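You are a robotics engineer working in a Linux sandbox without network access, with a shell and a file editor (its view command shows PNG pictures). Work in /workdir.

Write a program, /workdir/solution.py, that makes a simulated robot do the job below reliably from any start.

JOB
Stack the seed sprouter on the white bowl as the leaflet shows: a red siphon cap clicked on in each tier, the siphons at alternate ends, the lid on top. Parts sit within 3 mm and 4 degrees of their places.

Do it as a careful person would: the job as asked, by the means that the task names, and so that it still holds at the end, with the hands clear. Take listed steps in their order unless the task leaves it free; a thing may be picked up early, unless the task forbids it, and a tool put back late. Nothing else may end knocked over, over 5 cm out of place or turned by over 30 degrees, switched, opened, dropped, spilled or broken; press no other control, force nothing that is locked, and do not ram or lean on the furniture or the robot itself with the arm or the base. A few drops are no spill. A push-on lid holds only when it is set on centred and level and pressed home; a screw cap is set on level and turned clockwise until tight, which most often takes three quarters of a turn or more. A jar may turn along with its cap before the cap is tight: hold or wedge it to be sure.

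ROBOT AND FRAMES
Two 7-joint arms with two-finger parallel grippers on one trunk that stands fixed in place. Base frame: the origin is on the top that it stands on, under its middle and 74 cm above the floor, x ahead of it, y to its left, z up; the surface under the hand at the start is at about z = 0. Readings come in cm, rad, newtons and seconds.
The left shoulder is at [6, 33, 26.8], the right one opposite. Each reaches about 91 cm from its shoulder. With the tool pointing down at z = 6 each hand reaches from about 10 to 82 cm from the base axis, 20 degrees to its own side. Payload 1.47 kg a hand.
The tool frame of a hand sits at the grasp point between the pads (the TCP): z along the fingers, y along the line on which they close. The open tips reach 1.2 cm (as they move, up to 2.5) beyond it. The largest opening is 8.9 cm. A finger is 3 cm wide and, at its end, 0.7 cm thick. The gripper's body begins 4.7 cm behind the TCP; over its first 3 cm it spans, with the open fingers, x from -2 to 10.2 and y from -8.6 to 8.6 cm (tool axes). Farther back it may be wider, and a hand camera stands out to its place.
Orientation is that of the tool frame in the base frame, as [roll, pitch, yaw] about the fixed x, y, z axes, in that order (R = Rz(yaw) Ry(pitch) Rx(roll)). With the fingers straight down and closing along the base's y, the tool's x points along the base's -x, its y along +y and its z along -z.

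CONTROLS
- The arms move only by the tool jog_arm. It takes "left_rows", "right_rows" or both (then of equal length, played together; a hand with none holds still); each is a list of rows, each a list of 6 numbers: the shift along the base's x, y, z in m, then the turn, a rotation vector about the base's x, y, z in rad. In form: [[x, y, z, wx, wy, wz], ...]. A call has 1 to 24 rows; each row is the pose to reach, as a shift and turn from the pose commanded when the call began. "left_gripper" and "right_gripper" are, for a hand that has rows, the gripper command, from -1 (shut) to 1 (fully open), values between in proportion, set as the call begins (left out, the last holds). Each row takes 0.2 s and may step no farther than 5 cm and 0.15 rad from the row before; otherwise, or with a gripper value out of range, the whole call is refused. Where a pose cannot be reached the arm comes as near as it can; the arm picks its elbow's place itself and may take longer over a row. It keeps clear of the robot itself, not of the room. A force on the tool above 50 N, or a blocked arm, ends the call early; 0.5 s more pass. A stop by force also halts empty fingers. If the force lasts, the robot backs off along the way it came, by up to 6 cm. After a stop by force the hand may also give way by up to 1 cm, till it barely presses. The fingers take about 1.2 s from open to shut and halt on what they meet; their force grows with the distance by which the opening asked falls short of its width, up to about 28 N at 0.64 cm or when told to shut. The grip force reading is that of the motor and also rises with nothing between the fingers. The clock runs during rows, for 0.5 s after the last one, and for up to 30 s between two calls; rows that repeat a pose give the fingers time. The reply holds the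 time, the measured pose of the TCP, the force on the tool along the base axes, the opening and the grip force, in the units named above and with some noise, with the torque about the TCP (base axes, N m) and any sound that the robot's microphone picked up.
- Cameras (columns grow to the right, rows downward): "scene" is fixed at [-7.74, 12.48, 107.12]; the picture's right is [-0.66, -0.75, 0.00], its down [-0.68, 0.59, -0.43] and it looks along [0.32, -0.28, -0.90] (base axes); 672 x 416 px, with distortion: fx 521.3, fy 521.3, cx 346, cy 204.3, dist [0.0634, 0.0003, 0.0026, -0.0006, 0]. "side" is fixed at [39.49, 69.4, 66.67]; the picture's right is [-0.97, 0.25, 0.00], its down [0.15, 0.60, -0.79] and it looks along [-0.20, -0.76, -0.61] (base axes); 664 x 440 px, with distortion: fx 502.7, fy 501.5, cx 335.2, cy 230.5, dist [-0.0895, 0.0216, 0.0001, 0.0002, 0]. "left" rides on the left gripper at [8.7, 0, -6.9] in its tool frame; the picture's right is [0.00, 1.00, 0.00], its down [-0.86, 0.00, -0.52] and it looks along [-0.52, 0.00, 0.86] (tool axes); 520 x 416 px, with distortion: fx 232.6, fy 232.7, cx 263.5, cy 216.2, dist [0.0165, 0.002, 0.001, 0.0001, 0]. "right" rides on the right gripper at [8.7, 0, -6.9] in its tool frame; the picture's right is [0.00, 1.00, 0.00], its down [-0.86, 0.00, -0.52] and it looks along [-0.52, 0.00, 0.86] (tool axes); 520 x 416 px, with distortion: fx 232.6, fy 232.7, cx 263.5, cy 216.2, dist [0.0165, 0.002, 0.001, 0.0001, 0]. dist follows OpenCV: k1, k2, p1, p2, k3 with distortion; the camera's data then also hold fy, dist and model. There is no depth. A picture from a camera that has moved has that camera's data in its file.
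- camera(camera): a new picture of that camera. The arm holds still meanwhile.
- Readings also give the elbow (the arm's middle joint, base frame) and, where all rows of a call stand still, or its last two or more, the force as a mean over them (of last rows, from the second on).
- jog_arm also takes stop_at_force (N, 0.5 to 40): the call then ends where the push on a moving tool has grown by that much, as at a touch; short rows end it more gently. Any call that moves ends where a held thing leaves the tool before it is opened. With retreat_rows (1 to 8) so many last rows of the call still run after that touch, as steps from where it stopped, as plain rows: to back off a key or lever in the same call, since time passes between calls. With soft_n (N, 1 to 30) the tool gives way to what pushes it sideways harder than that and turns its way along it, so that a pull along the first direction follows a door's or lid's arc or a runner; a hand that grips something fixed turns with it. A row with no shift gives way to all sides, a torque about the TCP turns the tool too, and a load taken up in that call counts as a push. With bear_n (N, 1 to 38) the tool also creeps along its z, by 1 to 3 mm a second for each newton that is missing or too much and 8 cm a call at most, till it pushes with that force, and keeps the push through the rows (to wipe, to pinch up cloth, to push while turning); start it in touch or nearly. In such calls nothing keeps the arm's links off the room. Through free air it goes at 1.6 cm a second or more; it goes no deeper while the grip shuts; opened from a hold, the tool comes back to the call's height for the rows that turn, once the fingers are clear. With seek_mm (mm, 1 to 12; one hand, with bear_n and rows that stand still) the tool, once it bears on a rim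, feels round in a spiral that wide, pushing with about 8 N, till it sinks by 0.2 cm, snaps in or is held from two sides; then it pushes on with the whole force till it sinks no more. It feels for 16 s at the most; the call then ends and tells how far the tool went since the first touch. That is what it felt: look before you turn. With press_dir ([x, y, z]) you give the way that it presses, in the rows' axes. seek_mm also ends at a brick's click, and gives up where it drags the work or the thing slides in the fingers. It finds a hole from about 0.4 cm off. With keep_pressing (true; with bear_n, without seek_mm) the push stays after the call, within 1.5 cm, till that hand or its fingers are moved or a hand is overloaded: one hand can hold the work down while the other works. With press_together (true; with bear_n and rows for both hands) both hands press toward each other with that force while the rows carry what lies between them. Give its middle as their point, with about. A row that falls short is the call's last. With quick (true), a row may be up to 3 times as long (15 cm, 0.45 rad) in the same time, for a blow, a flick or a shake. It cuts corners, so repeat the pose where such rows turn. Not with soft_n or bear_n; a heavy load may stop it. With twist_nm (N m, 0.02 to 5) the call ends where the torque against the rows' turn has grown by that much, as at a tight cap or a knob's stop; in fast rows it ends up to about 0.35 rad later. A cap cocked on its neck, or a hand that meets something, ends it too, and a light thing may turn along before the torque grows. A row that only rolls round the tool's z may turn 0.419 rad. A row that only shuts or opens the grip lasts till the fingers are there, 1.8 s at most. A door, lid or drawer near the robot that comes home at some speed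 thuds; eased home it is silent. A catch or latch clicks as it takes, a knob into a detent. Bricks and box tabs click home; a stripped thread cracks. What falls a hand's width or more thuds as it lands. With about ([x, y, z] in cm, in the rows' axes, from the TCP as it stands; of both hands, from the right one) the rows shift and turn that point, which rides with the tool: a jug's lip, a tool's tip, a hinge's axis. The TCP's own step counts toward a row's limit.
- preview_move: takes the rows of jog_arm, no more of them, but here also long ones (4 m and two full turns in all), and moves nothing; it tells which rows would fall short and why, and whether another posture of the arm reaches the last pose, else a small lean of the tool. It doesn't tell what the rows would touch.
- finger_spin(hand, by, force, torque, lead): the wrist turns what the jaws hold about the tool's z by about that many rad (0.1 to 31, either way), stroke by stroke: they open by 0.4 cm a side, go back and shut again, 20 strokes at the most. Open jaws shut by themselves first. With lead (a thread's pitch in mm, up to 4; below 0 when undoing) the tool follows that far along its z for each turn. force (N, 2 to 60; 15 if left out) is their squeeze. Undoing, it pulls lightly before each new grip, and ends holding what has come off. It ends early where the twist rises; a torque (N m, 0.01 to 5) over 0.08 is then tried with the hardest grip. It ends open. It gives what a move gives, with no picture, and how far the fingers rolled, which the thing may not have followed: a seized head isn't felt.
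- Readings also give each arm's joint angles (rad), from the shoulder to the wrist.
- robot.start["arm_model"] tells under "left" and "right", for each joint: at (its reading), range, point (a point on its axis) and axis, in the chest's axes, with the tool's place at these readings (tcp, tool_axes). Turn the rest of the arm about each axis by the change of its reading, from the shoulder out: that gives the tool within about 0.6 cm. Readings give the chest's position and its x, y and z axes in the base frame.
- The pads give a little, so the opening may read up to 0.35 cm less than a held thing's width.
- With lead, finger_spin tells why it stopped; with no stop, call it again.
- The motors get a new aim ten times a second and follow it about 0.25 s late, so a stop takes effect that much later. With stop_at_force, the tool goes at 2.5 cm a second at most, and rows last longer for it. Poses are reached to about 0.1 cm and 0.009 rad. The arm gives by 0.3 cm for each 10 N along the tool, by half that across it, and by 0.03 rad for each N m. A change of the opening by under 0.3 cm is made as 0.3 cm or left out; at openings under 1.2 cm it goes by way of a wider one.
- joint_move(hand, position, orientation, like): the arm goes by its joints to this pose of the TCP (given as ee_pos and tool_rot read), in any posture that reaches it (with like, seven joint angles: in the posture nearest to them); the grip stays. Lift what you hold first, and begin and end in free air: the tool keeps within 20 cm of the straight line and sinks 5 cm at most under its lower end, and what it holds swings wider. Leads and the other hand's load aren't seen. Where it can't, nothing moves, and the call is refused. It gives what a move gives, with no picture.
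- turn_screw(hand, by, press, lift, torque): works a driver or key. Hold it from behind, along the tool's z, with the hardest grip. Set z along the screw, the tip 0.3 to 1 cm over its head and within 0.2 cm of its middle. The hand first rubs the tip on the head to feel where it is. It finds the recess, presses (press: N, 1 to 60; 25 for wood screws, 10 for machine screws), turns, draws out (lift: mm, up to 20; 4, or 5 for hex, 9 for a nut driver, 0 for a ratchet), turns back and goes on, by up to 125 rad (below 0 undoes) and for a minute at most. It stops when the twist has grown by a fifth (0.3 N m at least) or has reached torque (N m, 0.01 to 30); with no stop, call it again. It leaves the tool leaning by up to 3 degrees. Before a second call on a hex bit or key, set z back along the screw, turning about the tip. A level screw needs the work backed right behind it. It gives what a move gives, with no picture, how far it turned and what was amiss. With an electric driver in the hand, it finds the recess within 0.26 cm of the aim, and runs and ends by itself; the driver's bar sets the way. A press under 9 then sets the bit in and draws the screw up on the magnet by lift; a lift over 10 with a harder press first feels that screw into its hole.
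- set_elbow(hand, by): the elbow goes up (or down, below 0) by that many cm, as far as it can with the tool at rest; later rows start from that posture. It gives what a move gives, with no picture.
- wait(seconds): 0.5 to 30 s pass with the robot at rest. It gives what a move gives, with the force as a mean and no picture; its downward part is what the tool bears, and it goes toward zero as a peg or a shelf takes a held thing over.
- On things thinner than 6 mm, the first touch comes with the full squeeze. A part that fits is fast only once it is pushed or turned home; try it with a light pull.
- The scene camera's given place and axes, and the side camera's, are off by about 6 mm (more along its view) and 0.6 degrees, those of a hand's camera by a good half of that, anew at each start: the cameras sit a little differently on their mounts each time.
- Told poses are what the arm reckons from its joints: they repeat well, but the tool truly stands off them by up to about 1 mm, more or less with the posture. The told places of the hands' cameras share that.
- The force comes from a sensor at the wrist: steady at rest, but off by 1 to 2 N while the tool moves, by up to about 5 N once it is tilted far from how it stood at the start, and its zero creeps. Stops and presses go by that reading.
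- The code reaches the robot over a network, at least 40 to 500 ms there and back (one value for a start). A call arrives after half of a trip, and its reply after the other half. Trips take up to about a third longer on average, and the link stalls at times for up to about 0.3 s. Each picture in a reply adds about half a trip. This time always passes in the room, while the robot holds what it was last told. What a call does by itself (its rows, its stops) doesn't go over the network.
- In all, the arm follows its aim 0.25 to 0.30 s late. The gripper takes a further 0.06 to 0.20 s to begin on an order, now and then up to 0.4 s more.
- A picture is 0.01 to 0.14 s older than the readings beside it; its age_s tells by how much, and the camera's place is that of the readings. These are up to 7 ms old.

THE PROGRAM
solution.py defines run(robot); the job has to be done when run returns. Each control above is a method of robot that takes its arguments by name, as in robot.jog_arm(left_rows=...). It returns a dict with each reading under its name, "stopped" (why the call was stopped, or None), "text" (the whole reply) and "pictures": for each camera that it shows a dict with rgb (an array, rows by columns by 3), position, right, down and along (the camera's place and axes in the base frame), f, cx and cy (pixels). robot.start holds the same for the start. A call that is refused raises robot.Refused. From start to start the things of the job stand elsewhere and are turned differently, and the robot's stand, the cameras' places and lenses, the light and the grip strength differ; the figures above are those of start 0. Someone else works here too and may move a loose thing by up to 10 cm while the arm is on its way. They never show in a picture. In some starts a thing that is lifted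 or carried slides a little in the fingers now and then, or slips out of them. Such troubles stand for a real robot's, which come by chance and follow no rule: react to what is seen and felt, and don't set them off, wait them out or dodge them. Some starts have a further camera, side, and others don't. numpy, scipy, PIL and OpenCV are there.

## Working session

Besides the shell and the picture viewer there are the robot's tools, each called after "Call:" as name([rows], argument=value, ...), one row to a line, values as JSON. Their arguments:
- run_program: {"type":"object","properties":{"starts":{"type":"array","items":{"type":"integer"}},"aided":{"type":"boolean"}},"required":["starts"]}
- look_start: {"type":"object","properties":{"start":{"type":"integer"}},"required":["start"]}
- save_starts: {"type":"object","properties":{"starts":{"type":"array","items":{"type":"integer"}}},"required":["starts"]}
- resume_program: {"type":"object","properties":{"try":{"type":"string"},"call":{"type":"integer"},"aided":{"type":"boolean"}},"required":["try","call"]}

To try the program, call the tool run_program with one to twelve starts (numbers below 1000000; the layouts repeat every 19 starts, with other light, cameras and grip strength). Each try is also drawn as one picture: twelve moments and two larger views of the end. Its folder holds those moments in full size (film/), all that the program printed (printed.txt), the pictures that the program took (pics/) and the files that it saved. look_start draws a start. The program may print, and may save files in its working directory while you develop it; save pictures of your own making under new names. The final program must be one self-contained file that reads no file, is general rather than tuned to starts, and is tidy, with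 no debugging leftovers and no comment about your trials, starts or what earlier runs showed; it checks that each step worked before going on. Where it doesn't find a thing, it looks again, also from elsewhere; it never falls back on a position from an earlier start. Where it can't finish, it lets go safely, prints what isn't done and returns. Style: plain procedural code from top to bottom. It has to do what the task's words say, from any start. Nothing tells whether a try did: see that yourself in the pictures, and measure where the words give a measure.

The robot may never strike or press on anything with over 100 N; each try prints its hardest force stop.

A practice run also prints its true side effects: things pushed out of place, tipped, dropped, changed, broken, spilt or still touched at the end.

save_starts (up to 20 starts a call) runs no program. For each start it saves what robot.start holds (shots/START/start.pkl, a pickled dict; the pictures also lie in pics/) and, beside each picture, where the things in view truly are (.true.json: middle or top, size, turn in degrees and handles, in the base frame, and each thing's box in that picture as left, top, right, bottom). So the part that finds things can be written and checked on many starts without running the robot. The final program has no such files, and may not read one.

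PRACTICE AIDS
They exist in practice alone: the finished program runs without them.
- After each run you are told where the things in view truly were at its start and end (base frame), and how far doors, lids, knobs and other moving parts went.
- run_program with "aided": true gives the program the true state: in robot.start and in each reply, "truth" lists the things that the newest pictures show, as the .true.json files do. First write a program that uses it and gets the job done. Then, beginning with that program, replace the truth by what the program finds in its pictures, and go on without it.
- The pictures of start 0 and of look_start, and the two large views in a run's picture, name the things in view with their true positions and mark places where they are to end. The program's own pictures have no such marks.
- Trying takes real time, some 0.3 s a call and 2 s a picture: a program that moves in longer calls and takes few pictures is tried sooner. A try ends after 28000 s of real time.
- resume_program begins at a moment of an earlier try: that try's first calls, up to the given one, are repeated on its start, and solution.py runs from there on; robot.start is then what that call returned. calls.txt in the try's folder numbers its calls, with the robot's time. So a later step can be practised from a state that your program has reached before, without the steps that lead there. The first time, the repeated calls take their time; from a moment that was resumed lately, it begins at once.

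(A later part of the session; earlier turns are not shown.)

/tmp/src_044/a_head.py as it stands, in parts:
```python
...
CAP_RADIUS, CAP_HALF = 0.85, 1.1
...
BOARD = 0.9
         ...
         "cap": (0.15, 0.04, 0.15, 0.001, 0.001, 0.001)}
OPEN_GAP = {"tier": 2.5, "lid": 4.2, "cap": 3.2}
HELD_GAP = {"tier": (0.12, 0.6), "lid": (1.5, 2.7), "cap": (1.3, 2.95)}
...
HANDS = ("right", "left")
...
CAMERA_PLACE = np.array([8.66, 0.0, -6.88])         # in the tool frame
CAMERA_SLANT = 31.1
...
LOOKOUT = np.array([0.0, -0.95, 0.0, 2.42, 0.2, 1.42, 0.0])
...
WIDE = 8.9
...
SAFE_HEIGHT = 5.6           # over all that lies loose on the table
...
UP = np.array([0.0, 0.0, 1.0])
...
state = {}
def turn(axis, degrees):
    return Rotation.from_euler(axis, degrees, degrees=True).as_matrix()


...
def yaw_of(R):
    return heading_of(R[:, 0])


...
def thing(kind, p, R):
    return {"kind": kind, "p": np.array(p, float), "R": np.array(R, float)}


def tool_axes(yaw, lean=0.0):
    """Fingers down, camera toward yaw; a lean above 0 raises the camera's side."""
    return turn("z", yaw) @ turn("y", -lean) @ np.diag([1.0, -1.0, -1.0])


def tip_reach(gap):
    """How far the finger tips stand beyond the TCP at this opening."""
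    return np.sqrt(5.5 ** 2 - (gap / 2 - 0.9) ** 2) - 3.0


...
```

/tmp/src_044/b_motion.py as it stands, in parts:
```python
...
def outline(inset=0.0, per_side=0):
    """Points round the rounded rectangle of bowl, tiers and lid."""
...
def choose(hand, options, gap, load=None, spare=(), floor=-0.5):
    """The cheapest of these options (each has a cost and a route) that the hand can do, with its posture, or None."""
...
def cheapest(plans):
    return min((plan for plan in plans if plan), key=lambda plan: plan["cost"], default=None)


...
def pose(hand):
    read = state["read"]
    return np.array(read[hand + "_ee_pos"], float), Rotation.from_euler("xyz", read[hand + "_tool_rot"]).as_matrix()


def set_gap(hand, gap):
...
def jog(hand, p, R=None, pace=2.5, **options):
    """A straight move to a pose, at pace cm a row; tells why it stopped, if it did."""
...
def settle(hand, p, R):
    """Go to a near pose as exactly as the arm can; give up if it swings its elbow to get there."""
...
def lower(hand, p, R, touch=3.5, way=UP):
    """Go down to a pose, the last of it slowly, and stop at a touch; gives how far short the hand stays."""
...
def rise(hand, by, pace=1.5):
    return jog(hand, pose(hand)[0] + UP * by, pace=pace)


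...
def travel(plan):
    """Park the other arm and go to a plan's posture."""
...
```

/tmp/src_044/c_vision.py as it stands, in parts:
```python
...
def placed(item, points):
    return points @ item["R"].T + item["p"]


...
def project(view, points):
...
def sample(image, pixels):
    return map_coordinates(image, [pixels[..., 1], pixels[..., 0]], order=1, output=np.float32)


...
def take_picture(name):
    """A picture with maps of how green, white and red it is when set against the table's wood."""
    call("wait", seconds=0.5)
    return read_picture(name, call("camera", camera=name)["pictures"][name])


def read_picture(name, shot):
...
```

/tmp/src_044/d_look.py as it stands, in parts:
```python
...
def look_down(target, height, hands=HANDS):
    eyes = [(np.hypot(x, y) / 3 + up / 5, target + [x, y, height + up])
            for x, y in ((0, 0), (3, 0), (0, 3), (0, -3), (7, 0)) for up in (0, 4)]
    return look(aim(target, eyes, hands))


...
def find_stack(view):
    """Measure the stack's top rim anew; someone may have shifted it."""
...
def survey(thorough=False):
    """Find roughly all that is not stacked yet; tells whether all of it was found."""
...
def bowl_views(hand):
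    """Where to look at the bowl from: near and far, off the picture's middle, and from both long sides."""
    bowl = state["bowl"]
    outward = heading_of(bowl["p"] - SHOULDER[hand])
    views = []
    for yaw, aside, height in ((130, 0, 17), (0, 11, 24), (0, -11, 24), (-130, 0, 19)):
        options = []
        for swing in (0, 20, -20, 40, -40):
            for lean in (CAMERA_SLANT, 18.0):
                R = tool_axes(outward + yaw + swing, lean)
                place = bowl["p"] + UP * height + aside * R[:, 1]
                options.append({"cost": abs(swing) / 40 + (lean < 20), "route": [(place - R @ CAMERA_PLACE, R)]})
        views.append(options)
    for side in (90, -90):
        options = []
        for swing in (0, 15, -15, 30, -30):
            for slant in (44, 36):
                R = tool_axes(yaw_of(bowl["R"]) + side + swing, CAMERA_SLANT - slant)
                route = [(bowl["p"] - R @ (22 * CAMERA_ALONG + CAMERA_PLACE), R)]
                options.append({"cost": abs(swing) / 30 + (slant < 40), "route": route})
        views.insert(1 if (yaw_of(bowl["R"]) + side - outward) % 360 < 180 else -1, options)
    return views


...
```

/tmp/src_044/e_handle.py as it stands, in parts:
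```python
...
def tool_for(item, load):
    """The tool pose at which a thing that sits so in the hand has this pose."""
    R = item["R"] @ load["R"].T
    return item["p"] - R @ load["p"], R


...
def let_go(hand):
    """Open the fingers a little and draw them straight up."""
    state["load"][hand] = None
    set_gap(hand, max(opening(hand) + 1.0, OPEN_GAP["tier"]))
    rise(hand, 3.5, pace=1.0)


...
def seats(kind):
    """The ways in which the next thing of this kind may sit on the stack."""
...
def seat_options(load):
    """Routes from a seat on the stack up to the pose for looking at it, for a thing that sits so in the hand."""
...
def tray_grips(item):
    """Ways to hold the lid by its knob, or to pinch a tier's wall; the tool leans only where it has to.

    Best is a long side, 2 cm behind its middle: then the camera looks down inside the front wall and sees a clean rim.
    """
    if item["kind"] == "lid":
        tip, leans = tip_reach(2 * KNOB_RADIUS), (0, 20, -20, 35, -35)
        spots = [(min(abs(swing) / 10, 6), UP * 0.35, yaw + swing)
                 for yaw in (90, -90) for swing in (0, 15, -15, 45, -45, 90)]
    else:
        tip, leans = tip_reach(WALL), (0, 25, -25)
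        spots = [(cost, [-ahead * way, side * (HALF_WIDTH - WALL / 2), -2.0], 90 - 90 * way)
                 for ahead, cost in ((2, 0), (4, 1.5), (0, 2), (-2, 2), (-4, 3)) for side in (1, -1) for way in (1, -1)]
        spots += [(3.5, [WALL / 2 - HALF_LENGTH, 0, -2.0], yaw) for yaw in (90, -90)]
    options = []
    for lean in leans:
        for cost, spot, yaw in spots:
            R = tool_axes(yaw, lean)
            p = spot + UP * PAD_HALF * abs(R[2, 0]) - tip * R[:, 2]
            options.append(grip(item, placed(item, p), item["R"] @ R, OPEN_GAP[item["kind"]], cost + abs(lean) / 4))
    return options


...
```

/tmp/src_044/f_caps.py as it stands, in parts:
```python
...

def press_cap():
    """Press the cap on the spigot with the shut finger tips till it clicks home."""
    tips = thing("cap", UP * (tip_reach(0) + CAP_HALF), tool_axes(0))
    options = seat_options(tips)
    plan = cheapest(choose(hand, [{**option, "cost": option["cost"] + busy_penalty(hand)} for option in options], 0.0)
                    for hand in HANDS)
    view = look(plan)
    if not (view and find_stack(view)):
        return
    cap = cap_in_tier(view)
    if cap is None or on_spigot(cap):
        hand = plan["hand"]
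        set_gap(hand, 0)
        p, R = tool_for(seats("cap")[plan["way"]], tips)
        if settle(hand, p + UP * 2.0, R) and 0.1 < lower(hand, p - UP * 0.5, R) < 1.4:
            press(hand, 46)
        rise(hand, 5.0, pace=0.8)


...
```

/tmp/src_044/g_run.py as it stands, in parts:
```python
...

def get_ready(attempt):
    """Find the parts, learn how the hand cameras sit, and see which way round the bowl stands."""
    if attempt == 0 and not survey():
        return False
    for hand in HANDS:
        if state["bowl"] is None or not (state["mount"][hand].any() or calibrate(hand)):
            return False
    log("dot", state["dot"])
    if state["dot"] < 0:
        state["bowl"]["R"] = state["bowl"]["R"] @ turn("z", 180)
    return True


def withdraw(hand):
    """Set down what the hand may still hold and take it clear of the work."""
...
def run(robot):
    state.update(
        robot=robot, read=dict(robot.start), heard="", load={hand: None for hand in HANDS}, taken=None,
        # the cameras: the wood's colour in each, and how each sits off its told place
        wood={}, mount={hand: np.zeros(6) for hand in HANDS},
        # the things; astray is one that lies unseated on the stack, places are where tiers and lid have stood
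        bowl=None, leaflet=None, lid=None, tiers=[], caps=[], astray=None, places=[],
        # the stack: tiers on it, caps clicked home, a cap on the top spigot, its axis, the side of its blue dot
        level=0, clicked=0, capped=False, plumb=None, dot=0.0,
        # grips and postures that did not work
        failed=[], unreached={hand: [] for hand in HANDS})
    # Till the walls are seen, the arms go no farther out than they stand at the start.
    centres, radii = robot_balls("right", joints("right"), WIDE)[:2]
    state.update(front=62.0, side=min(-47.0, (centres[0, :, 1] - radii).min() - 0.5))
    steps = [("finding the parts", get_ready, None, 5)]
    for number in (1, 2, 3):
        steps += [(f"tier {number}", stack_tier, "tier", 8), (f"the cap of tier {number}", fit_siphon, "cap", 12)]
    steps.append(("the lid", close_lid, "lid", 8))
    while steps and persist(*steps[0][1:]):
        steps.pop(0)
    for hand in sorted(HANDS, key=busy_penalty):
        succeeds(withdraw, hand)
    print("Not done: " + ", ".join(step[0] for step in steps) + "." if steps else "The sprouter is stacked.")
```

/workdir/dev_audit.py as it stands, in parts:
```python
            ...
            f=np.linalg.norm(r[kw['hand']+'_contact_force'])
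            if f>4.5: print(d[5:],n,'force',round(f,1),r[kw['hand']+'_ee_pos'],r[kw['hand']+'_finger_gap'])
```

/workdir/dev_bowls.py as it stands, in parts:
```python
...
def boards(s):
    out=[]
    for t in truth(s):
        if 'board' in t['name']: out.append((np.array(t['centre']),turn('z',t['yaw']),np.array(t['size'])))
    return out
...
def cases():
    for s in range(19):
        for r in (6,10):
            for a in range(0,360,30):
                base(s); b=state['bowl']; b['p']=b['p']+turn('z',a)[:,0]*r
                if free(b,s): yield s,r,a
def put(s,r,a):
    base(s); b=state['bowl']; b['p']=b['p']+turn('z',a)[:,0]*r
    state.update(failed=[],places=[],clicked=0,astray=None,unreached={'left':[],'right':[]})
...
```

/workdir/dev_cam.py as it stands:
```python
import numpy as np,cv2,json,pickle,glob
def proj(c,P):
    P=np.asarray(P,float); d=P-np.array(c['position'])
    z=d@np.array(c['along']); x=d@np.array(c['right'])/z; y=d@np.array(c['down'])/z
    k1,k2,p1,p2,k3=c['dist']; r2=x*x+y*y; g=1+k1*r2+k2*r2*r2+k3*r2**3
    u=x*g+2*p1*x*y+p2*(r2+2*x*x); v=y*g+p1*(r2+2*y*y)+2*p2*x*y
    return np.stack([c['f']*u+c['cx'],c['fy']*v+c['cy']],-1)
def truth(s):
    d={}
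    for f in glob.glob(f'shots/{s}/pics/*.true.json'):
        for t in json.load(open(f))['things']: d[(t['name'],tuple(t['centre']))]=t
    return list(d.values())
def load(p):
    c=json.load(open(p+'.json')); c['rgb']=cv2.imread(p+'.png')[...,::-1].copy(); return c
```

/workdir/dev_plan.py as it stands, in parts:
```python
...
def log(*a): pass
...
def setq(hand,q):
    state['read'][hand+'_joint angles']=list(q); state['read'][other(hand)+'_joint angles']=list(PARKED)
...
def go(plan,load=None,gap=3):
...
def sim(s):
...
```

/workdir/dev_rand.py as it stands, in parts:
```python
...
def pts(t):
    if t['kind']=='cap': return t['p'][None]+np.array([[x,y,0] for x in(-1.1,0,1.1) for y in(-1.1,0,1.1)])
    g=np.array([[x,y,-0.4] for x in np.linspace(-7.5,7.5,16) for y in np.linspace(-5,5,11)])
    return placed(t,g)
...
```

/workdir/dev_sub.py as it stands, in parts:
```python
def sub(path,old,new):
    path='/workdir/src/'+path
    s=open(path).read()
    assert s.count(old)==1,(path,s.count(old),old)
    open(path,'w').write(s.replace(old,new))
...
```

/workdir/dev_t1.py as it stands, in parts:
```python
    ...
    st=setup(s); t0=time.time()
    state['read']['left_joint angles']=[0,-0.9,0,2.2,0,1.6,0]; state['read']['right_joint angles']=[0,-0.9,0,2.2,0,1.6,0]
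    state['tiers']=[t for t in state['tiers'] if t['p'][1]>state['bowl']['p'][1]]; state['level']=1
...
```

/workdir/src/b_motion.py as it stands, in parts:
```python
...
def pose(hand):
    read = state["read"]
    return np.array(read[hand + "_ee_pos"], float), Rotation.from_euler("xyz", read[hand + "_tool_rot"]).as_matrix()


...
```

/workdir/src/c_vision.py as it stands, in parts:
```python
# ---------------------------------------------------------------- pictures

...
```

```bash
cd /workdir; python - <<'E'
from dev_sub import sub
sub('d_look.py','''        for swing in (0, 20, -20, 40, -40):
            for lean in (CAMERA_SLANT, 18.0):
                R = tool_axes(outward + yaw + swing, lean)
                place = bowl["p"] + UP * height + aside * R[:, 1]
                options.append({"cost": abs(swing) / 40 + (lean < 20), "route": [(place - R @ CAMERA_PLACE, R)]})
''','''        for swing in (0, 20, -20, 40, -40):
            for lean in (CAMERA_SLANT, 18.0):
                R = tool_axes(outward + yaw + swing, lean)
                # Next to the robot's post the camera has to keep ahead of the bowl.
                for ahead in (0, 4, 8):
                    route = [(bowl["p"] + [ahead, 0, height] + aside * R[:, 1] - R @ CAMERA_PLACE, R)]
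                    options.append({"cost": abs(swing) / 40 + (lean < 20) + ahead / 3, "route": route})
''')
E
cat > /tmp/t.py <<'E'
from dev_bowls import *
st=pickle.load(open('shots/0/start.pkl','rb'))
def share(plan):
    h=plan['hand']; p,R=plan['route'][0]
    state['read'][h+'_ee_pos']=p; state['read'][h+'_tool_rot']=Rotation.from_matrix(R).as_euler('xyz'); state['read'][h+'_finger_gap']=8.89
    setq(h,plan['posture']); state['mount']={k:np.zeros(6) for k in HANDS}; state['wood']={k:np.ones(3) for k in HANDS}
    v=read_picture(h,st['pictures'][h])
    px=project(v,placed(state['bowl'],np.c_[outline(0,8),np.zeros(len(outline(0,8)))]))
    return (sample(v['free'],px)>0.99).mean()
for s,r,a in cases():
    put(s,r,a); out=[]
    if state['bowl']['p'][0]>21.5: continue
    for h in HANDS:
        setq(h,LOOKOUT)
        out.append([choose(h,o,WIDE,floor=SAFE_HEIGHT+0.4) for o in bowl_views(h)])
    print(s,r,a,state['bowl']['p'],[' '.join('%3d'%(100*share(p)) if p else '  .' for p in o) for o in out],flush=True)
E
PYTHONPATH=.:$PYTHONPATH python /tmp/t.py
```

```text
0 6 150 [18.2 -6.1  4.8] ['100 100  95  91 100 100', ' 83 100 100  95 100 100']
0 6 180 [17.4 -9.1  4.8] ['100 100  95  88  93 100', '100 100  95  95 100 100']
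0 6 210 [ 18.2 -12.1   4.8] ['100 100  93  80 100 100', ' 91 100  95  95 100 100']
0 6 240 [ 20.4 -14.3   4.8] ['100 100  88 100 100 100', ' 81 100  95  95 100 100']
0 10 150 [14.74 -4.1   4.8 ] [' 86  88  78  86  83  78', ' 76  88  81  78  83  88']
0 10 180 [13.4 -9.1  4.8] [' 91  88  88  90  80  78', ' 56 100 100  88  80  98']
0 10 210 [ 14.74 -14.1    4.8 ] ['100 100  95  80   . 100', ' 93 100  88  95   . 100']
8 6 150 [21.2 14.2  4.8] [' 98 100  95  83 100  88', '100 100 100  81 100 100']
8 6 180 [20.4 11.2  4.8] [' 98 100  95  91 100  88', ' 98 100  80  83 100 100']
8 6 210 [21.2  8.2  4.8] [' 98 100  96  88 100 100', ' 98 100  81  81 100 100']
8 10 150 [17.74 16.2   4.8 ] [' 98 100  95  83 100  85', '100 100  81  85 100 100']
8 10 180 [16.4 11.2  4.8] [' 98 100  95  83 100  81', ' 91 100  93  83 100 100']
10 6 180 [17.8  5.   4.8] [' 83 100  85  85 100 100', ' 93 100  78  85 100 100']
10 6 210 [18.6  2.   4.8] [' 83 100  83  80 100 100', ' 95 100  81  85 100 100']
10 10 150 [15.14 10.    4.8 ] [' 86 100  83  88  96  83', ' 95  96  68  83 100 100']
10 10 180 [13.8  5.   4.8] [' 86   .  81  90  90  80', ' 90  90  90  83   . 100']
11 6 150 [20.4 12.7  4.8] [' 98 100  81  85 100  93', '100 100 100  81 100 100']
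11 6 180 [19.6  9.7  4.8] [' 98 100  81  80 100  93', '100 100  78  83 100 100']
11 6 210 [20.4  6.7  4.8] ['100 100  80  83 100 100', ' 91 100  78  81 100 100']
11 10 180 [15.6  9.7  4.8] [' 98 100  81  83  88 100', ' 93  88  75  80 100 100']
14 6 180 [21.2 -4.8  4.8] [' 90 100  81  80 100 100', '100 100  81  95 100 100']
14 10 150 [18.54  0.2   4.8 ] [' 90 100  81 100  90  90', ' 81  90  86  95 100 100']
14 10 180 [17.2 -4.8  4.8] [' 90 100  83  90  86  91', ' 86  86 100  95 100 100']
14 10 210 [18.54 -9.8   4.8 ] [' 90 100  81  93 100 100', ' 86 100  83  95 100 100']
15 10 180 [19.4  4.6  4.8] ['100 100  81  80 100 100', ' 93 100  78  80 100 100']
18 6 150 [19.6 10.6  4.8] [' 98 100  81  83 100  88', ' 90 100  78  80 100 100']
18 6 180 [18.8  7.6  4.8] [' 98 100  81  83 100  88', ' 93 100  80  83 100 100']
18 6 210 [19.6  4.6  4.8] [' 91 100  81  83 100 100', ' 93 100  81  81 100 100']
18 10 180 [14.8  7.6  4.8] ['100 100  81  95  88  81', ' 93  88  73  83 100 100']
18 10 210 [16.14  2.6   4.8 ] ['100 100  81  78  93  90', ' 91  93  78  83 100 100']
```

```bash
cd /workdir; cat > dev_bowls2.py <<'E'
from dev_bowls import *
import dev_bowls as B
C=[c for c in cases() if c[1]==10]
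P.setup=lambda c: put(*c)
for c in C[int(sys.argv[1])::2]:
    try: P.sim(c)
    except Exception as e: print(c,'EXC',repr(e),flush=True)
E
export OMP_NUM_THREADS=1 OPENBLAS_NUM_THREADS=1; (timeout 560 python dev_bowls2.py 0 > /tmp/b0.txt &) ; timeout 560 python dev_bowls2.py 1 > /tmp/b1.txt; sleep 8; cat /tmp/b0.txt /tmp/b1.txt | wc -l; grep -h "FAIL\|NOPATH\|EXC" /tmp/b0.txt /tmp/b1.txt; grep -h -E "T[lr](1[0-9]|[2-9][0-9])\.|Lid[lr](1[0-9])" /tmp/b0.txt /tmp/b1.txt
```

```text
48
(8, 10, 150) EXC TypeError("'NoneType' object is not subscriptable")
```

```bash
cd /workdir; cat > /tmp/t.py <<'E'
from dev_bowls import *
P.setup=lambda c: put(*c)
P.sim((8,10,150))
E
PYTHONPATH=.:$PYTHONPATH python /tmp/t.py 2>&1 | tail -12; sort /tmp/b0.txt /tmp/b1.txt | cut -c1-250 | grep -E "^\((0|8|10|11|18),"
```

```text
    P.sim((8,10,150))
    ~~~~~^^^^^^^^^^^^
  File "/workdir/dev_plan.py", line 31, in sim
    p2,b=carry(pl,lambda:choose(pl['hand'],seat_options(pl['load']),0.3),0.3)
         ~~~~~^^^^^^^^^^^^^^^^^^^^^^^^^^^^^^^^^^^^^^^^^^^^^^^^^^^^^^^^^^^^^^^
  File "/workdir/dev_plan.py", line 19, in carry
    h=pl['hand']; state['load'][h]=pl['load']; p2=make(); b=go(p2,pl['load'],gap); state['load'][h]=None
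                                                            ~~^^^^^^^^^^^^^^^^^^^
  File "/workdir/dev_plan.py", line 9, in go
    h=plan['hand']
      ~~~~^^^^^^^^
TypeError: 'NoneType' object is not subscriptable
(0, 10, 0) Tr1.1(1,2 z11 L17) | C0:Sr[-30>-30]2.0(2,1 z7 L13) Dl1.1(2,1 z14 L20) | Tl0.4(1,2 z14 L25) | C90:Sr[-30>60]4.1(1,2 z8 L22) Dl1.2(2,1 z17 L21) | Tl0.6(1,2 z19 L46) | C90:Lr[-30>-30e]13.2(1,2 z17 L55) Sr[-40>50]2.7(2,2 z8 L29) Dr0.7(2,2 z21 
(0, 10, 150) Tl1.1(2,3 z12 L30) | C0:Sr[-30>-30]2.6(1,1 z7 L13) Sr[-15>-15]0.4(1,1 z7 L2) Sr[-15>-15]0.3(1,1 z7 L2) Sr[-15>-15]0.3(1,1 z7 L2)  | Tr0.4(1,2 z14 L14) | C90:Sr[-30>60]3.5(3,2 z8 L12) Dl1.2(2,1 z18 L33) | Tl0.7(2,2 z17 L35) | C90:Lr[-40>-
(0, 10, 180) Tl1.0(2,3 z11 L27) | C0:Sr[-30>-30]2.6(1,1 z7 L13) Sr[-15>-15]0.4(1,1 z7 L2) Sr[-15>-15]0.3(1,1 z7 L2) Sr[-15>-15]0.3(1,1 z7 L2)  | Tr0.6(1,2 z18 L29) | C90:Sr[-30>60]3.5(2,2 z8 L12) Dl1.2(2,2 z17 L31) | Tl0.7(1,2 z17 L41) | C90:Lr[-40>-
(0, 10, 210) Tl4.1(2,4 z38 L135) | C0:Sl[-30>-30]2.1(2,1 z7 L13) Sl[0>0]0.3(2,1 z7 L2) Sl[0>0]0.2(1,1 z7 L2) Sl[0>0]0.2(1,1 z7 L2)  | Tr1.2(2,2 z16 L30) | C90:Sr[-30>60]3.5(2,2 z8 L16) Dl1.6(2,2 z23 L44) | Tr4.9(2,3 z28 L68) | C90:Lr[-40>-40]11.5(2,1
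(0, 10, 30) Tr1.1(1,2 z11 L23) | C0:Sr[-30>-30]2.0(2,1 z7 L13) Dl1.1(2,1 z14 L25) | Tl0.4(2,2 z16 L39) | C90:Sl[-40>50]3.6(2,1 z8 L13) Dl0.4(2,1 z17 L27) | Tl0.4(1,2 z17 L34) | C90:Lr[-40>-40]11.8(1,1 z8 L25) Sr[60>-30]2.4(2,2 z8 L19) Dl1.1(2,1 z21 L
(0, 10, 330) Tr1.1(1,2 z11 L17) | C0:Sr[-30>-30]2.0(3,1 z7 L14) Dl1.2(2,1 z14 L15) | Tl0.5(1,2 z15 L30) | C90:Sr[-30>60]4.1(1,2 z8 L22) Dl1.2(2,2 z17 L19) | Tl0.6(1,2 z19 L42) | C90:Lr[-30>-30e]13.2(1,2 z22 L60) Sr[-40>50]2.7(2,2 z8 L29) Dr0.8(2,2 z2
(10, 10, 0) Tr0.3(1,2 z11 L15) | C0:Dl1.3(2,1 z14 L27) | Tl0.7(2,2 z14 L17) | C90:Ll[15>15]8.8(2,1 z7 L15) Sr[60>-30]3.1(2,2 z8 L16) Dr0.4(2,2 z17 L23) | Tr0.3(1,2 z18 L34) | C90:Ll[-30>-30e]12.8(3,2 z8 L22) Sr[-30>60]3.4(3,2 z8 L28) Dr0.6(2,2 z21 L2
(10, 10, 150) Tr0.8(1,2 z12 L32) | C0:Sr[-15>-15]1.0(2,1 z7 L12) Sr[0>0]0.3(1,1 z7 L2) Sr[0>0]0.2(1,1 z7 L2) Sr[0>0]0.2(1,1 z7 L2)  | Tr1.1(1,4 z24 L100) | C90:Lr[-30>-30]8.7(2,1 z8 L15) Sr[60>-30]2.1(3,2 z8 L13) Dr0.3(1,2 z17 L30) | Tr0.7(1,4 z19 L3
(10, 10, 180) Tr5.0(1,2 z21 L38) | C0:Dl1.5(2,1 z14 L23) | Tr2.6(2,2 z16 L31) | C90:Ll[-15>-15]9.1(2,1 z7 L15) Sr[-30>60]3.4(1,2 z10 L15) Sr[0>0]0.5(2,1 z7 L2) Sr[0>0]0.2(1,1 z7 L2)  | Tr0.7(1,2 z18 L37) | C90:Lr[-40>-40e]12.3(2,1 z8 L19) Sr[-30>60]2
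(11, 10, 180) Tr0.8(2,2 z19 L34) | C90:Sr[-30>60]3.0(2,2 z8 L11) Sr[0>0]0.5(2,1 z7 L2) Sr[0>0]0.2(1,1 z7 L2) Sr[0>0]0.2(1,1 z7 L2)  | Tr0.5(1,2 z15 L24) | C0:Sr[-30>-30]1.1(3,1 z7 L14) Dr0.4(1,2 z17 L27) | Tl1.1(1,2 z17 L46) | C90:Lr[-30>-30]11.7(1,1
(18, 10, 0) Tr0.3(1,1 z11 L17) | C90:Lr[0>0]7.9(2,1 z7 L13) Sr[-30>60]2.3(2,2 z13 L33) Dr0.6(2,1 z14 L20) | Tr0.2(2,2 z14 L22) | C0:Dl2.1(2,1 z17 L32) | Tr1.0(5,2 z17 L34) | C90:Lr[-30>-30]9.9(2,1 z8 L21) Sr[-30>60]2.5(3,2 z8 L21) Dr0.6(2,2 z21 L33) 
(18, 10, 180) Tl1.2(2,2 z15 L42) | C90:Sl[-30>60]4.4(2,2 z11 L38) Dr1.6(1,1 z14 L25) | Tr1.0(2,3 z16 L36) | C0:Dl2.3(2,1 z19 L34) | Tl0.9(1,1 z17 L39) | C90:Lr[-30>-30]10.7(1,2 z8 L23) Sr[-30>60]2.5(2,2 z9 L21) Dl1.2(2,1 z21 L32) | Lidl0.5(1,1 z27 L4
(18, 10, 210) Tr4.8(1,2 z15 L30) | C90:Lr[0>0e]9.2(4,1 z7 L13) Sr[60>-30]1.9(2,2 z8 L18) Dr0.4(2,2 z14 L21) | Tr0.9(1,2 z22 L44) | C0:Dl2.1(2,1 z18 L28) | Tr1.1(5,2 z19 L41) | C90:Lr[-30>-30]9.8(3,3 z19 L37) Sl[-30>60]3.3(2,3 z10 L23) Dl0.6(2,2 z21 L
(18, 10, 330) Tr0.3(1,2 z11 L23) | C90:Lr[0>0]8.1(2,1 z7 L13) Sr[-30>60]2.5(2,2 z8 L4) Dr0.6(2,2 z14 L15) | Tr0.2(1,2 z14 L35) | C0:Dl2.1(2,2 z17 L34) | Tl0.9(1,2 z18 L41) | C90:Lr[-30>-30]12.9(1,4 z23 L79) Sl[60>-30]2.7(2,2 z8 L13) Dl1.4(1,1 z21 L40
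(8, 10, 150) EXC TypeError("'NoneType' object is not subscriptable")
(8, 10, 180) Tr0.5(2,2 z11 L23) | C90:Lr[0>0]8.0(3,1 z7 L12) Sr[-30>60]2.1(2,2 z8 L3) Dr0.8(2,2 z14 L27) | Tr1.1(1,2 z14 L25) | C0:Sr[-30>-30]1.6(3,1 z7 L14) Sr[0>0]0.4(2,1 z7 L2) Sr[0>0]0.2(1,1 z7 L2) Sr[0>0]0.2(1,1 z7 L2)  | Tl1.6(1,2 z17 L44) | C9
```

```bash
cd /workdir; cat > /tmp/t.py <<'E'
import glob,re,numpy as np
seen={}
for d in sorted(glob.glob('runs/*')):
    try: L=open(d+'/log.txt').read()
    except OSError: continue
    s=int(d.split('start')[1]) if 'start' in d else None
    b=[(int(m[1]),int(m[2]),np.array([float(x) for x in m[3].split()])) for m in re.finditer(r'\[(\d+) (\d+)s\].*?bowl \[(.*?)\]',L)]
    b+=[(int(m[1]),int(m[2]),np.array([float(x) for x in m[3].split()])) for m in re.finditer(r'\[(\d+) (\d+)s\]\s+stack \[(.*?)\]',L)]
    b.sort(key=lambda x:x[0])
    if not b: continue
    seen[s]=seen.get(s)
    for (n0,t0,p0),(n,t,p) in zip(b,b[1:]):
        if np.linalg.norm((p-p0)[:2])>2: seen[s]=(d,n,t,p0[:2],(p-p0)[:2].round(1),np.linalg.norm((p-p0)[:2]).round(1)); break
print(len(seen))
for s,v in seen.items():
    if v: print(*v)
E
python /tmp/t.py
sed -i 's/c\[1\]==10/c[1]==int(sys.argv[2]) and 90<c[2]<270 and c[0] in (0,8,10,11,14,15,18)/' dev_bowls2.py
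export OMP_NUM_THREADS=1 OPENBLAS_NUM_THREADS=1; (timeout 500 python dev_bowls2.py 0 6 > /tmp/c0.txt &) ; timeout 500 python dev_bowls2.py 1 6 > /tmp/c1.txt; sleep 10; cat /tmp/c0.txt /tmp/c1.txt | wc -l; grep -hE "FAIL|NOPATH|EXC|\)  \|" /tmp/c0.txt /tmp/c1.txt | cut -c1-300; echo; grep -hE "FAIL|NOPATH|EXC|\)  \|" /tmp/b0.txt /tmp/b1.txt | cut -c1-14
```

```text
217
runs/019_start2 12 20 [40.  -4.9] [-8.7 -2.1] 8.9
runs/019_start38 11 17 [23.6 -8.5] [ 8.2 -1.9] 8.4
runs/022_start39 24 36 [32.28  4.95] [-7.8  1.1] 7.9
runs/022_start44 17 25 [33.2 -3.5] [4.8 2. ] 5.2
runs/024_start64 313 448 [35.47 -4.97] [-1.6  1.5] 2.2
runs/024_start65 21 27 [26.4 11.1] [-9.4 -1.2] 9.4
runs/026_start113 25 32 [24.8  8.3] [ 7.4 -4.8] 8.8
runs/026_start116 17 26 [40.4 -3.9] [-5.8 -0.8] 5.9
runs/027_start132 24 30 [24.45  7.67] [-6.1  1.6] 6.3
runs/027_start135 17 25 [40.4 -4.9] [-6.5  2.2] 6.9
runs/030_start142 358 496 [32.08 -4.08] [ 1.8 -1.4] 2.3
runs/030_start154 17 23 [40.4 -4.9] [-6.7  1.3] 6.8
runs/033_start180 35 52 [33.09 -5.1 ] [-9.2  3.3] 9.8
runs/038_start230 15 22 [40.  -5.1] [-4.6  2.3] 5.1
runs/039_start236 24 34 [27.2 11.1] [-6.5 -0.4] 6.5
runs/039_start245 17 24 [33.7   1.47] [-5.  -1.5] 5.2
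runs/040_start1011 21 30 [32.8  6.9] [ 0.5 -2. ] 2.1
runs/043_start5016 17 22 [23.2 -9.1] [-5.8 -0.5] 5.8
20
(8, 6, 150) Tr0.4(2,3 z11 L25) | C90:Lr[0>0]7.9(2,1 z7 L12) Sr[-40>50]2.7(2,2 z9 L6) Dr0.4(2,2 z14 L30) | Tr0.6(1,2 z14 L21) | C0:Sr[-30>-30]1.6(2,1 z7 L14) Sr[0>0]0.4(2,1 z7 L2) Sr[0>0]0.2(1,1 z7 L2) Sr[0>0]0.2(1,1 z7 L2)  | Tl1.9(1,2 z17 L42) | C90:Sl[60>-30]4.2(3,3 z9 L25) Dl0.4(2,1 z21 L30) | Li
(11, 6, 150) Tr0.5(2,2 z15 L28) | C90:Sr[-30>60]2.5(3,2 z10 L18) Dr0.7(2,1 z14 L22) | Tr0.3(1,NOPATH) | C0:Sr[-30>-30]1.1(2,1 z7 L14) Dr0.4(1,2 z17 L26) | Tl1.1(1,2 z17 L41) | C90:Lr[-30>-30]11.7(1,2 z9 L25) Sr[-30>60]2.9(2,2 z8 L5) Dr0.7(2,2 z21 L29) | Lidr0.9(1,1 z27 L44) 11s

(0, 10, 150) T
(0, 10, 210) T
(8, 10, 150) E
(10, 10, 180) 
(0, 10, 180) T
(8, 10, 180) T
(10, 10, 150) 
(11, 10, 180) 
```

```bash
cd /workdir; cat > /tmp/t2.py <<'E'
import glob,re,numpy as np
from dev_cam import truth
for d in sorted(glob.glob('runs/*')):
    try: L=open(d+'/log.txt').read()
    except OSError: continue
    s=int(d.split('start')[1]); m=re.search(r'survey .*?bowl \[(.*?)\]',L)
    if not m: continue
    p=np.array([float(x) for x in m[1].split()]); t=[t for t in truth(s%19) if t['name']=='drip bowl'][0]['centre']
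    if np.linalg.norm((p-t)[:2])>2: print(d,p,t)
E
PYTHONPATH=.:$PYTHONPATH python /tmp/t2.py
cat > /tmp/t.py <<'E'
from dev_bowls import *
C=[(s,0,0) for s in range(19)]+[c for c in cases() if 90<c[2]<270]
for c in C:
    put(*c); out=[]; t0=time.time()
    if c[1] and state['bowl']['p'][0]>25: continue
    setq('right',LOOKOUT); state['read']['left_joint angles']=list(LOOKOUT)
    for level in (1,2,3):
        state['level']=level
        tips = thing("cap", UP * (tip_reach(1.7) - 0.2), tool_axes(0))
        pl=[choose(h,seat_options(tips),1.7) for h in HANDS]
        out.append('/'.join('%4.1f'%p['cost'] if p else '  - ' for p in pl))
    print(c,state['bowl']['p'][:2],round(yaw_of(state['bowl']['R'])),' | '.join(out),'%.1fs'%(time.time()-t0),flush=True)
E
PYTHONPATH=.:$PYTHONPATH python /tmp/t.py
```

```text
(0, 0, 0) [23.4 -9.1] -172  0.4/ 0.4 |  0.3/ 0.4 |  0.3/ 0.4 0.1s
(1, 0, 0) [32.2  5.1] -122  0.3/ 0.4 |  0.3/ 0.4 |  0.3/ 0.4 0.1s
(2, 0, 0) [40.4 -4.9] 72  0.3/ 0.3 |  0.3/ 0.3 |  0.3/ 0.3 0.1s
(3, 0, 0) [38.8 -7. ] -170  0.3/ 0.3 |  0.3/ 0.3 |  0.3/ 0.3 0.1s
(4, 0, 0) [33.4  5.2] 113  0.3/ 0.3 |  0.3/ 0.3 |  0.3/ 0.3 0.1s
(5, 0, 0) [36.8  4.9] -73  0.3/ 0.3 |  0.3/ 0.3 |  0.3/ 0.3 0.1s
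(6, 0, 0) [33.2 -3.4] -72  0.3/ 0.3 |  0.3/ 0.3 |  0.3/ 0.3 0.1s
(7, 0, 0) [34.5 -4.8] -89  0.3/ 0.3 |  0.3/ 0.3 |  0.3/ 0.3 0.1s
(8, 0, 0) [26.4 11.2] -37  0.4/ 0.3 |  0.4/ 0.3 |  0.4/ 0.3 0.1s
(9, 0, 0) [33.  -4.8] -54  0.4/ 0.3 |  0.4/ 0.3 |  0.4/ 0.3 0.1s
(10, 0, 0) [23.8  5. ] 103  0.3/ 0.3 |  0.3/ 0.3 |  0.3/ 0.3 0.1s
(11, 0, 0) [25.6  9.7] -99  0.3/ 0.3 |  0.3/ 0.3 |  0.3/ 0.3 0.1s
(12, 0, 0) [32.6  0.1] 150  0.4/ 0.3 |  0.4/ 0.3 |  0.4/ 0.3 0.1s
(13, 0, 0) [35.5  3.7] 23  0.3/ 0.3 |  0.3/ 0.3 |  0.3/ 0.3 0.1s
(14, 0, 0) [27.2 -4.8] 41  0.3/ 0.4 |  0.3/ 0.4 |  0.3/ 0.4 0.1s
(15, 0, 0) [29.4  4.6] -94  0.3/ 0.3 |  0.3/ 0.3 |  0.3/ 0.3 0.1s
(16, 0, 0) [35.8 -2.3] -109  0.3/ 0.3 |  0.3/ 0.3 |  0.3/ 0.3 0.1s
(17, 0, 0) [34.1  2.1] -145  0.3/ 0.4 |  0.3/ 0.4 |  0.3/ 0.4 0.1s
(18, 0, 0) [24.8  7.6] 94  0.3/ 0.3 |  0.3/ 0.3 |  0.3/ 0.3 0.1s
(0, 6, 150) [18.2 -6.1] -172  1.8/ 1.8 |  0.3/ 0.4 |  0.3/ 0.4 0.1s
(0, 6, 180) [17.4 -9.1] -172  0.8/ 0.6 |  0.3/ 0.4 |  0.3/ 0.4 0.1s
(0, 6, 210) [ 18.2 -12.1] -172   - / 0.4 |  0.3/ 0.4 |  0.4/ 0.4 0.1s
(0, 6, 240) [ 20.4 -14.3] -172   - / 0.4 |  0.3/ 0.4 |  0.4/ 1.0 0.1s
(0, 10, 150) [14.74 -4.1 ] -172   - /  -  |  0.4/ 0.4 |   - /  -  0.1s
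(0, 10, 180) [13.4 -9.1] -172   - /  -  |  0.4/ 0.4 |  0.4/ 0.4 0.1s
(0, 10, 210) [ 14.74 -14.1 ] -172   - /  -  |  0.6/ 0.8 |   - /  -  0.1s
(1, 10, 150) [23.54 10.1 ] -122  0.3/ 0.4 |  0.3/ 0.4 |  0.3/ 0.4 0.1s
(1, 10, 180) [22.2  5.1] -122  0.3/ 0.3 |  0.3/ 0.3 |  0.3/ 0.3 0.1s
(4, 10, 150) [24.74 10.2 ] 113  0.3/ 0.4 |  0.3/ 0.3 |  0.3/ 0.3 0.1s
(4, 10, 180) [23.4  5.2] 113  0.3/ 0.3 |  0.3/ 0.3 |  0.3/ 0.3 0.1s
(6, 10, 150) [24.54  1.6 ] -72  0.3/ 0.3 |  0.3/ 0.3 |  0.3/ 0.3 0.1s
(6, 10, 180) [23.2 -3.4] -72  0.3/ 0.3 |  0.3/ 0.3 |  0.3/ 0.3 0.1s
(6, 10, 210) [24.54 -8.4 ] -72  0.3/ 0.3 |  0.3/ 0.3 |  0.3/ 0.3 0.1s
(7, 10, 180) [24.5 -4.8] -89  0.3/ 0.3 |  0.3/ 0.3 |  0.3/ 0.3 0.1s
(8, 6, 150) [21.2 14.2] -37  0.3/ 0.3 |   - /  -  |  0.3/ 0.3 0.1s
(8, 6, 180) [20.4 11.2] -37  0.3/ 0.3 |  0.7/  -  |  0.3/ 0.3 0.1s
(8, 6, 210) [21.2  8.2] -37  0.4/ 0.3 |  0.4/ 0.4 |  0.4/ 0.3 0.1s
(8, 10, 150) [17.74 16.2 ] -37   - / 1.3 |   - /  -  |  2.1/ 1.2 0.1s
(8, 10, 180) [16.4 11.2] -37  0.3/ 0.4 |   - /  -  |  0.3/ 0.3 0.1s
(9, 10, 150) [24.34  0.2 ] -54  0.3/ 0.3 |  0.3/ 0.3 |  0.3/ 0.3 0.1s
(9, 10, 180) [23.  -4.8] -54  0.3/ 0.3 |  0.4/ 0.3 |  0.3/ 0.3 0.1s
(10, 6, 180) [17.8  5. ] 103  0.3/ 0.4 |  0.3/ 0.3 |  0.7/ 0.3 0.1s
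(10, 6, 210) [18.6  2. ] 103  0.3/ 0.3 |  0.3/ 0.3 |  0.3/ 0.3 0.1s
(10, 10, 150) [15.14 10.  ] 103   - /  -  |  0.3/ 0.3 |   - / 0.4 0.1s
(10, 10, 180) [13.8  5. ] 103  1.1/ 0.6 |   - /  -  |  1.0/ 0.3 0.1s
(11, 6, 150) [20.4 12.7] -99  0.3/ 0.3 |  0.3/  -  |  0.3/ 0.3 0.1s
(11, 6, 180) [19.6  9.7] -99  0.3/ 0.3 |  0.3/ 0.4 |  0.3/ 0.3 0.1s
(11, 6, 210) [20.4  6.7] -99  0.3/ 0.3 |  0.3/ 0.3 |  0.3/ 0.3 0.1s
(11, 10, 180) [15.6  9.7] -99   - /  -  |  0.3/  -  |  0.3/ 0.3 0.1s
(12, 10, 150) [23.94  5.1 ] 150  0.4/ 0.3 |  0.4/ 0.3 |  0.4/ 0.3 0.1s
(12, 10, 180) [22.6  0.1] 150  0.4/ 0.3 |  0.4/ 0.3 |  0.4/ 0.3 0.1s
(14, 6, 150) [22.  -1.8] 41  0.3/ 0.4 |  0.3/ 0.4 |  0.3/ 0.4 0.1s
(14, 6, 180) [21.2 -4.8] 41  0.3/ 0.3 |  0.3/ 0.4 |  0.3/ 0.3 0.1s
(14, 6, 210) [22.  -7.8] 41  0.3/ 0.3 |  0.3/ 0.4 |  0.3/ 0.3 0.1s
(14, 10, 150) [18.54  0.2 ] 41  0.3/ 0.3 |  0.7/ 0.7 |  0.3/ 0.4 0.1s
(14, 10, 180) [17.2 -4.8] 41  0.3/ 0.3 |  0.3/ 0.4 |  0.3/ 0.3 0.1s
(14, 10, 210) [18.54 -9.8 ] 41  0.3/ 0.3 |  0.7/ 0.8 |  0.3/ 0.3 0.1s
(15, 6, 180) [23.4  4.6] -94  0.3/ 0.3 |  0.3/ 0.3 |  0.3/ 0.3 0.1s
(15, 6, 210) [24.2  1.6] -94  0.3/ 0.3 |  0.3/ 0.3 |  0.3/ 0.3 0.1s
(15, 10, 180) [19.4  4.6] -94  0.3/ 0.3 |  0.3/ 0.3 |  0.3/ 0.3 0.1s
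(17, 10, 180) [24.1  2.1] -145  0.3/ 0.4 |  0.3/ 0.4 |  0.3/ 0.4 0.1s
(18, 6, 150) [19.6 10.6] 94  0.3/  -  |  0.3/ 0.3 |  0.3/ 0.3 0.1s
(18, 6, 180) [18.8  7.6] 94  0.3/ 0.5 |  0.3/ 0.3 |  0.3/ 0.3 0.1s
(18, 6, 210) [19.6  4.6] 94  0.3/ 0.3 |  0.3/ 0.3 |  0.3/ 0.3 0.1s
(18, 6, 240) [21.8  2.4] 94  0.3/ 0.3 |  0.3/ 0.3 |  0.3/ 0.3 0.1s
(18, 10, 180) [14.8  7.6] 94  0.8/  -  |  0.6/ 0.6 |  1.9/ 0.4 0.1s
(18, 10, 210) [16.14  2.6 ] 94  0.3/ 0.3 |  0.3/ 0.3 |  0.3/ 0.3 0.1s
```

```bash
cd /workdir; python - <<'E'
from dev_sub import sub
sub('a_head.py','OPEN_GAP = {"tier": 2.5, "lid": 4.2, "cap": 3.2}','OPEN_GAP = {"bowl": 2.5, "tier": 2.5, "lid": 4.2, "cap": 3.2}')
sub('e_handle.py','''Ways to hold the lid by its knob, or to pinch a tier's wall; the tool leans only where it has to.''','''Ways to hold the lid by its knob, or to pinch a tier's or the bowl's wall; the tool leans only where it has to.''')
sub('f_caps.py','''def press_cap():
    """Press the cap on the spigot with the shut finger tips till it clicks home."""
    tips = thing("cap", UP * (tip_reach(0) + CAP_HALF), tool_axes(0))
    options = seat_options(tips)
''','''def pressed_cap():
    """Where, in the tool frame, a cap is that the shut finger tips press on."""
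    return thing("cap", UP * (tip_reach(0) + CAP_HALF), tool_axes(0))


def press_cap():
    """Press the cap on the spigot with the shut finger tips till it clicks home."""
    options = seat_options(pressed_cap())
''')
sub('f_caps.py','p, R = tool_for(seats("cap")[plan["way"]], tips)','p, R = tool_for(seats("cap")[plan["way"]], pressed_cap())')
sub('g_run.py','''def get_ready(attempt):
    """Find the parts, learn how the hand cameras sit, and see which way round the bowl stands."""
    if attempt == 0 and not survey():
        return False
    for hand in HANDS:
''','''def bowl_cramped():
    """Whether the empty bowl stands so near to the robot that a hand could hardly reach one of the spigots."""
    plans = []
    for level in (1, 2, 3):
        state["level"] = level
        plans += [choose(hand, seat_options(pressed_cap()), OPEN_GAP["cap"]) for hand in HANDS]
    state["level"] = 0
    log("  spigots", [plan and round(plan["cost"], 1) for plan in plans])
    return any(plan is None or plan["cost"] > 1.5 for plan in plans)


def shift_bowl(shift):
    """Pinch the bowl's wall and carry it just over the boards; tells whether it is then seen to stand well."""
    bowl = state["bowl"]
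    options = [{**option, "route": [(p + shift, R) for p, R in option["route"][::-1]] + option["route"]}
               for option in tray_grips(bowl)]
    plan = cheapest(choose(hand, options, OPEN_GAP["bowl"], spare=[bowl]) for hand in HANDS)
    log("  bowl grip", plan and (plan["hand"], plan["cost"], plan["load"]["p"], plan["posture"]))
    if not (plan and travel(plan)):
        return False
    hand = plan["hand"]
    set_gap(hand, plan["gap"])
    if not find_stack(take_picture(hand)) or np.linalg.norm(state["bowl"]["p"] - bowl["p"]) > 0.7:
        return False
    p, R = tool_for(bowl, plan["load"])
    if settle(hand, *plan["route"][-1]) and lower(hand, p, R) < 0.3:
        set_gap(hand, 0)
        for share in (1.0, 0.8, 0.6, 0.0):
            rise(hand, p[2] + BOARD + 0.4 - pose(hand)[0][2], pace=0.3)
            stopped = jog(hand, p + share * shift + UP * (BOARD + 0.4), R, pace=0.5, stop_at_force=4.0)
            if lower(hand, np.r_[pose(hand)[0][:2], p[2] - 0.2], R) < 0.6 or stopped:
                break
        state["bowl"] = {**bowl, "p": bowl["p"] + (pose(hand)[0] - p) * [1, 1, 0]}
    let_go(hand)
    view = look_down(state["bowl"]["p"], 18)
    return view is not None and find_stack(view) and not bowl_cramped()


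def get_ready(attempt):
    """Find the parts, learn how the hand cameras sit, and see which way round the bowl stands.

    A bowl that someone has pushed too near to the robot is put back where it stood.
    """
    if attempt == 0 and not survey():
        return False
    state["first"] = state["first"] or state["bowl"]
    for hand in HANDS:
''')
sub('g_run.py','''        state["bowl"]["R"] = state["bowl"]["R"] @ turn("z", 180)
    return True
''','''        state["bowl"]["R"] = state["bowl"]["R"] @ turn("z", 180)
        state["dot"] *= -1
    back = (state["first"]["p"] - state["bowl"]["p"]) * [1, 1, 0]
    return np.linalg.norm(back) < 3 or attempt > 4 or not bowl_cramped() or shift_bowl(back)
''')
sub('g_run.py','''        # the things; astray is one that lies unseated on the stack, places are where tiers and lid have stood
        bowl=None, leaflet=None, lid=None, tiers=[], caps=[], astray=None, places=[],
''','''        # the things; astray is one that lies unseated on the stack
        bowl=None, leaflet=None, lid=None, tiers=[], caps=[], astray=None,
        # the bowl as it first stood, and the places where tiers and lid have stood
        first=None, places=[],
''')
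sub('g_run.py','get_ready, None, 5)','get_ready, None, 6)')
E
cat > /tmp/t.py <<'E'
from dev_bowls import *
for c in [c for c in cases() if 90<c[2]<270]:
    put(*c)
    if state['bowl']['p'][0]>23: continue
    setq('right',LOOKOUT); state['read']['left_joint angles']=list(LOOKOUT)
    if not bowl_cramped(): continue
    bowl=state['bowl']; shift=-turn('z',c[2])[:,0]*c[1]
    options = [{**option, "route": [(p + shift, R) for p, R in option["route"][::-1]] + option["route"]} for option in tray_grips(bowl)]
    plan = cheapest(choose(hand, options, OPEN_GAP["bowl"], spare=[bowl]) for hand in HANDS)
    cl=[]
    for sh in (1,.8,.6):
        a=pts({**bowl,'p':bowl['p']+sh*shift})
        cl.append(min((np.abs((a-cc)@R)[:,:2]-size[:2]/2).max(1).min() for cc,R,size in boards(c[0])))
    print(c,bowl['p'],plan and (plan['hand'],round(plan['cost'],1),plan['load']['p'],go(plan)),np.array(cl))
E
PYTHONPATH=.:$PYTHONPATH python /tmp/t.py; python build.py dev; awk 'length>120' src/*.py | grep -v "log("
```

```text
(0, 6, 150) [18.2 -6.1  4.8] ('left', 0.2, array([ 2.  , -4.86,  0.45]), 1) [4.21 3.84 3.47]
(0, 6, 210) [ 18.2 -12.1   4.8] ('left', 0.3, array([2.  , 4.86, 0.45]), 1) [4.21 5.02 5.6 ]
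(0, 6, 240) [ 20.4 -14.3   4.8] ('right', 0.2, array([2.  , 4.86, 0.45]), 1) [4.21 5.36 4.73]
(0, 10, 150) [14.74 -4.1   4.8 ] ('left', 0.3, array([2.  , 4.86, 0.45]), 1) [4.21 3.6  2.98]
(0, 10, 180) [13.4 -9.1  4.8] ('left', 0.3, array([2.  , 4.86, 0.45]), 1) [4.21 4.63 5.05]
(0, 10, 210) [ 14.74 -14.1    4.8 ] ('left', 0.3, array([ 2.  , -4.86,  0.45]), 1) [4.21 5.55 4.8 ]
(8, 6, 150) [21.2 14.2  4.8] ('right', 0.2, array([2.  , 4.86, 0.45]), 3) [2.39 1.79 1.19]
(8, 10, 150) [17.74 16.2   4.8 ] ('right', 0.3, array([2.  , 4.86, 0.45]), 2) [2.39 1.39 0.39]
(8, 10, 180) [16.4 11.2  4.8] ('right', 0.2, array([ 2.  , -4.86,  0.45]), 2) [2.39 2.39 2.39]
(10, 10, 150) [15.14 10.    4.8 ] ('right', 0.2, array([ 2.  , -4.86,  0.45]), 1) [ 2.15  1.04 -0.08]
(10, 10, 180) [13.8  5.   4.8] ('left', 0.2, array([2.  , 4.86, 0.45]), 1) [2.15 2.01 1.87]
(11, 10, 180) [15.6  9.7  4.8] ('right', 0.2, array([ 2.  , -4.86,  0.45]), 3) [3.33 3.3  3.26]
(14, 10, 150) [18.54  0.2   4.8 ] ('right', 0.2, array([ 2.  , -4.86,  0.45]), 1) [3.09 2.18 1.27]
(18, 10, 180) [14.8  7.6  4.8] ('right', 0.2, array([ 2.  , -4.86,  0.45]), 1) [2.6  2.98 3.36]
dev 2144 lines
```

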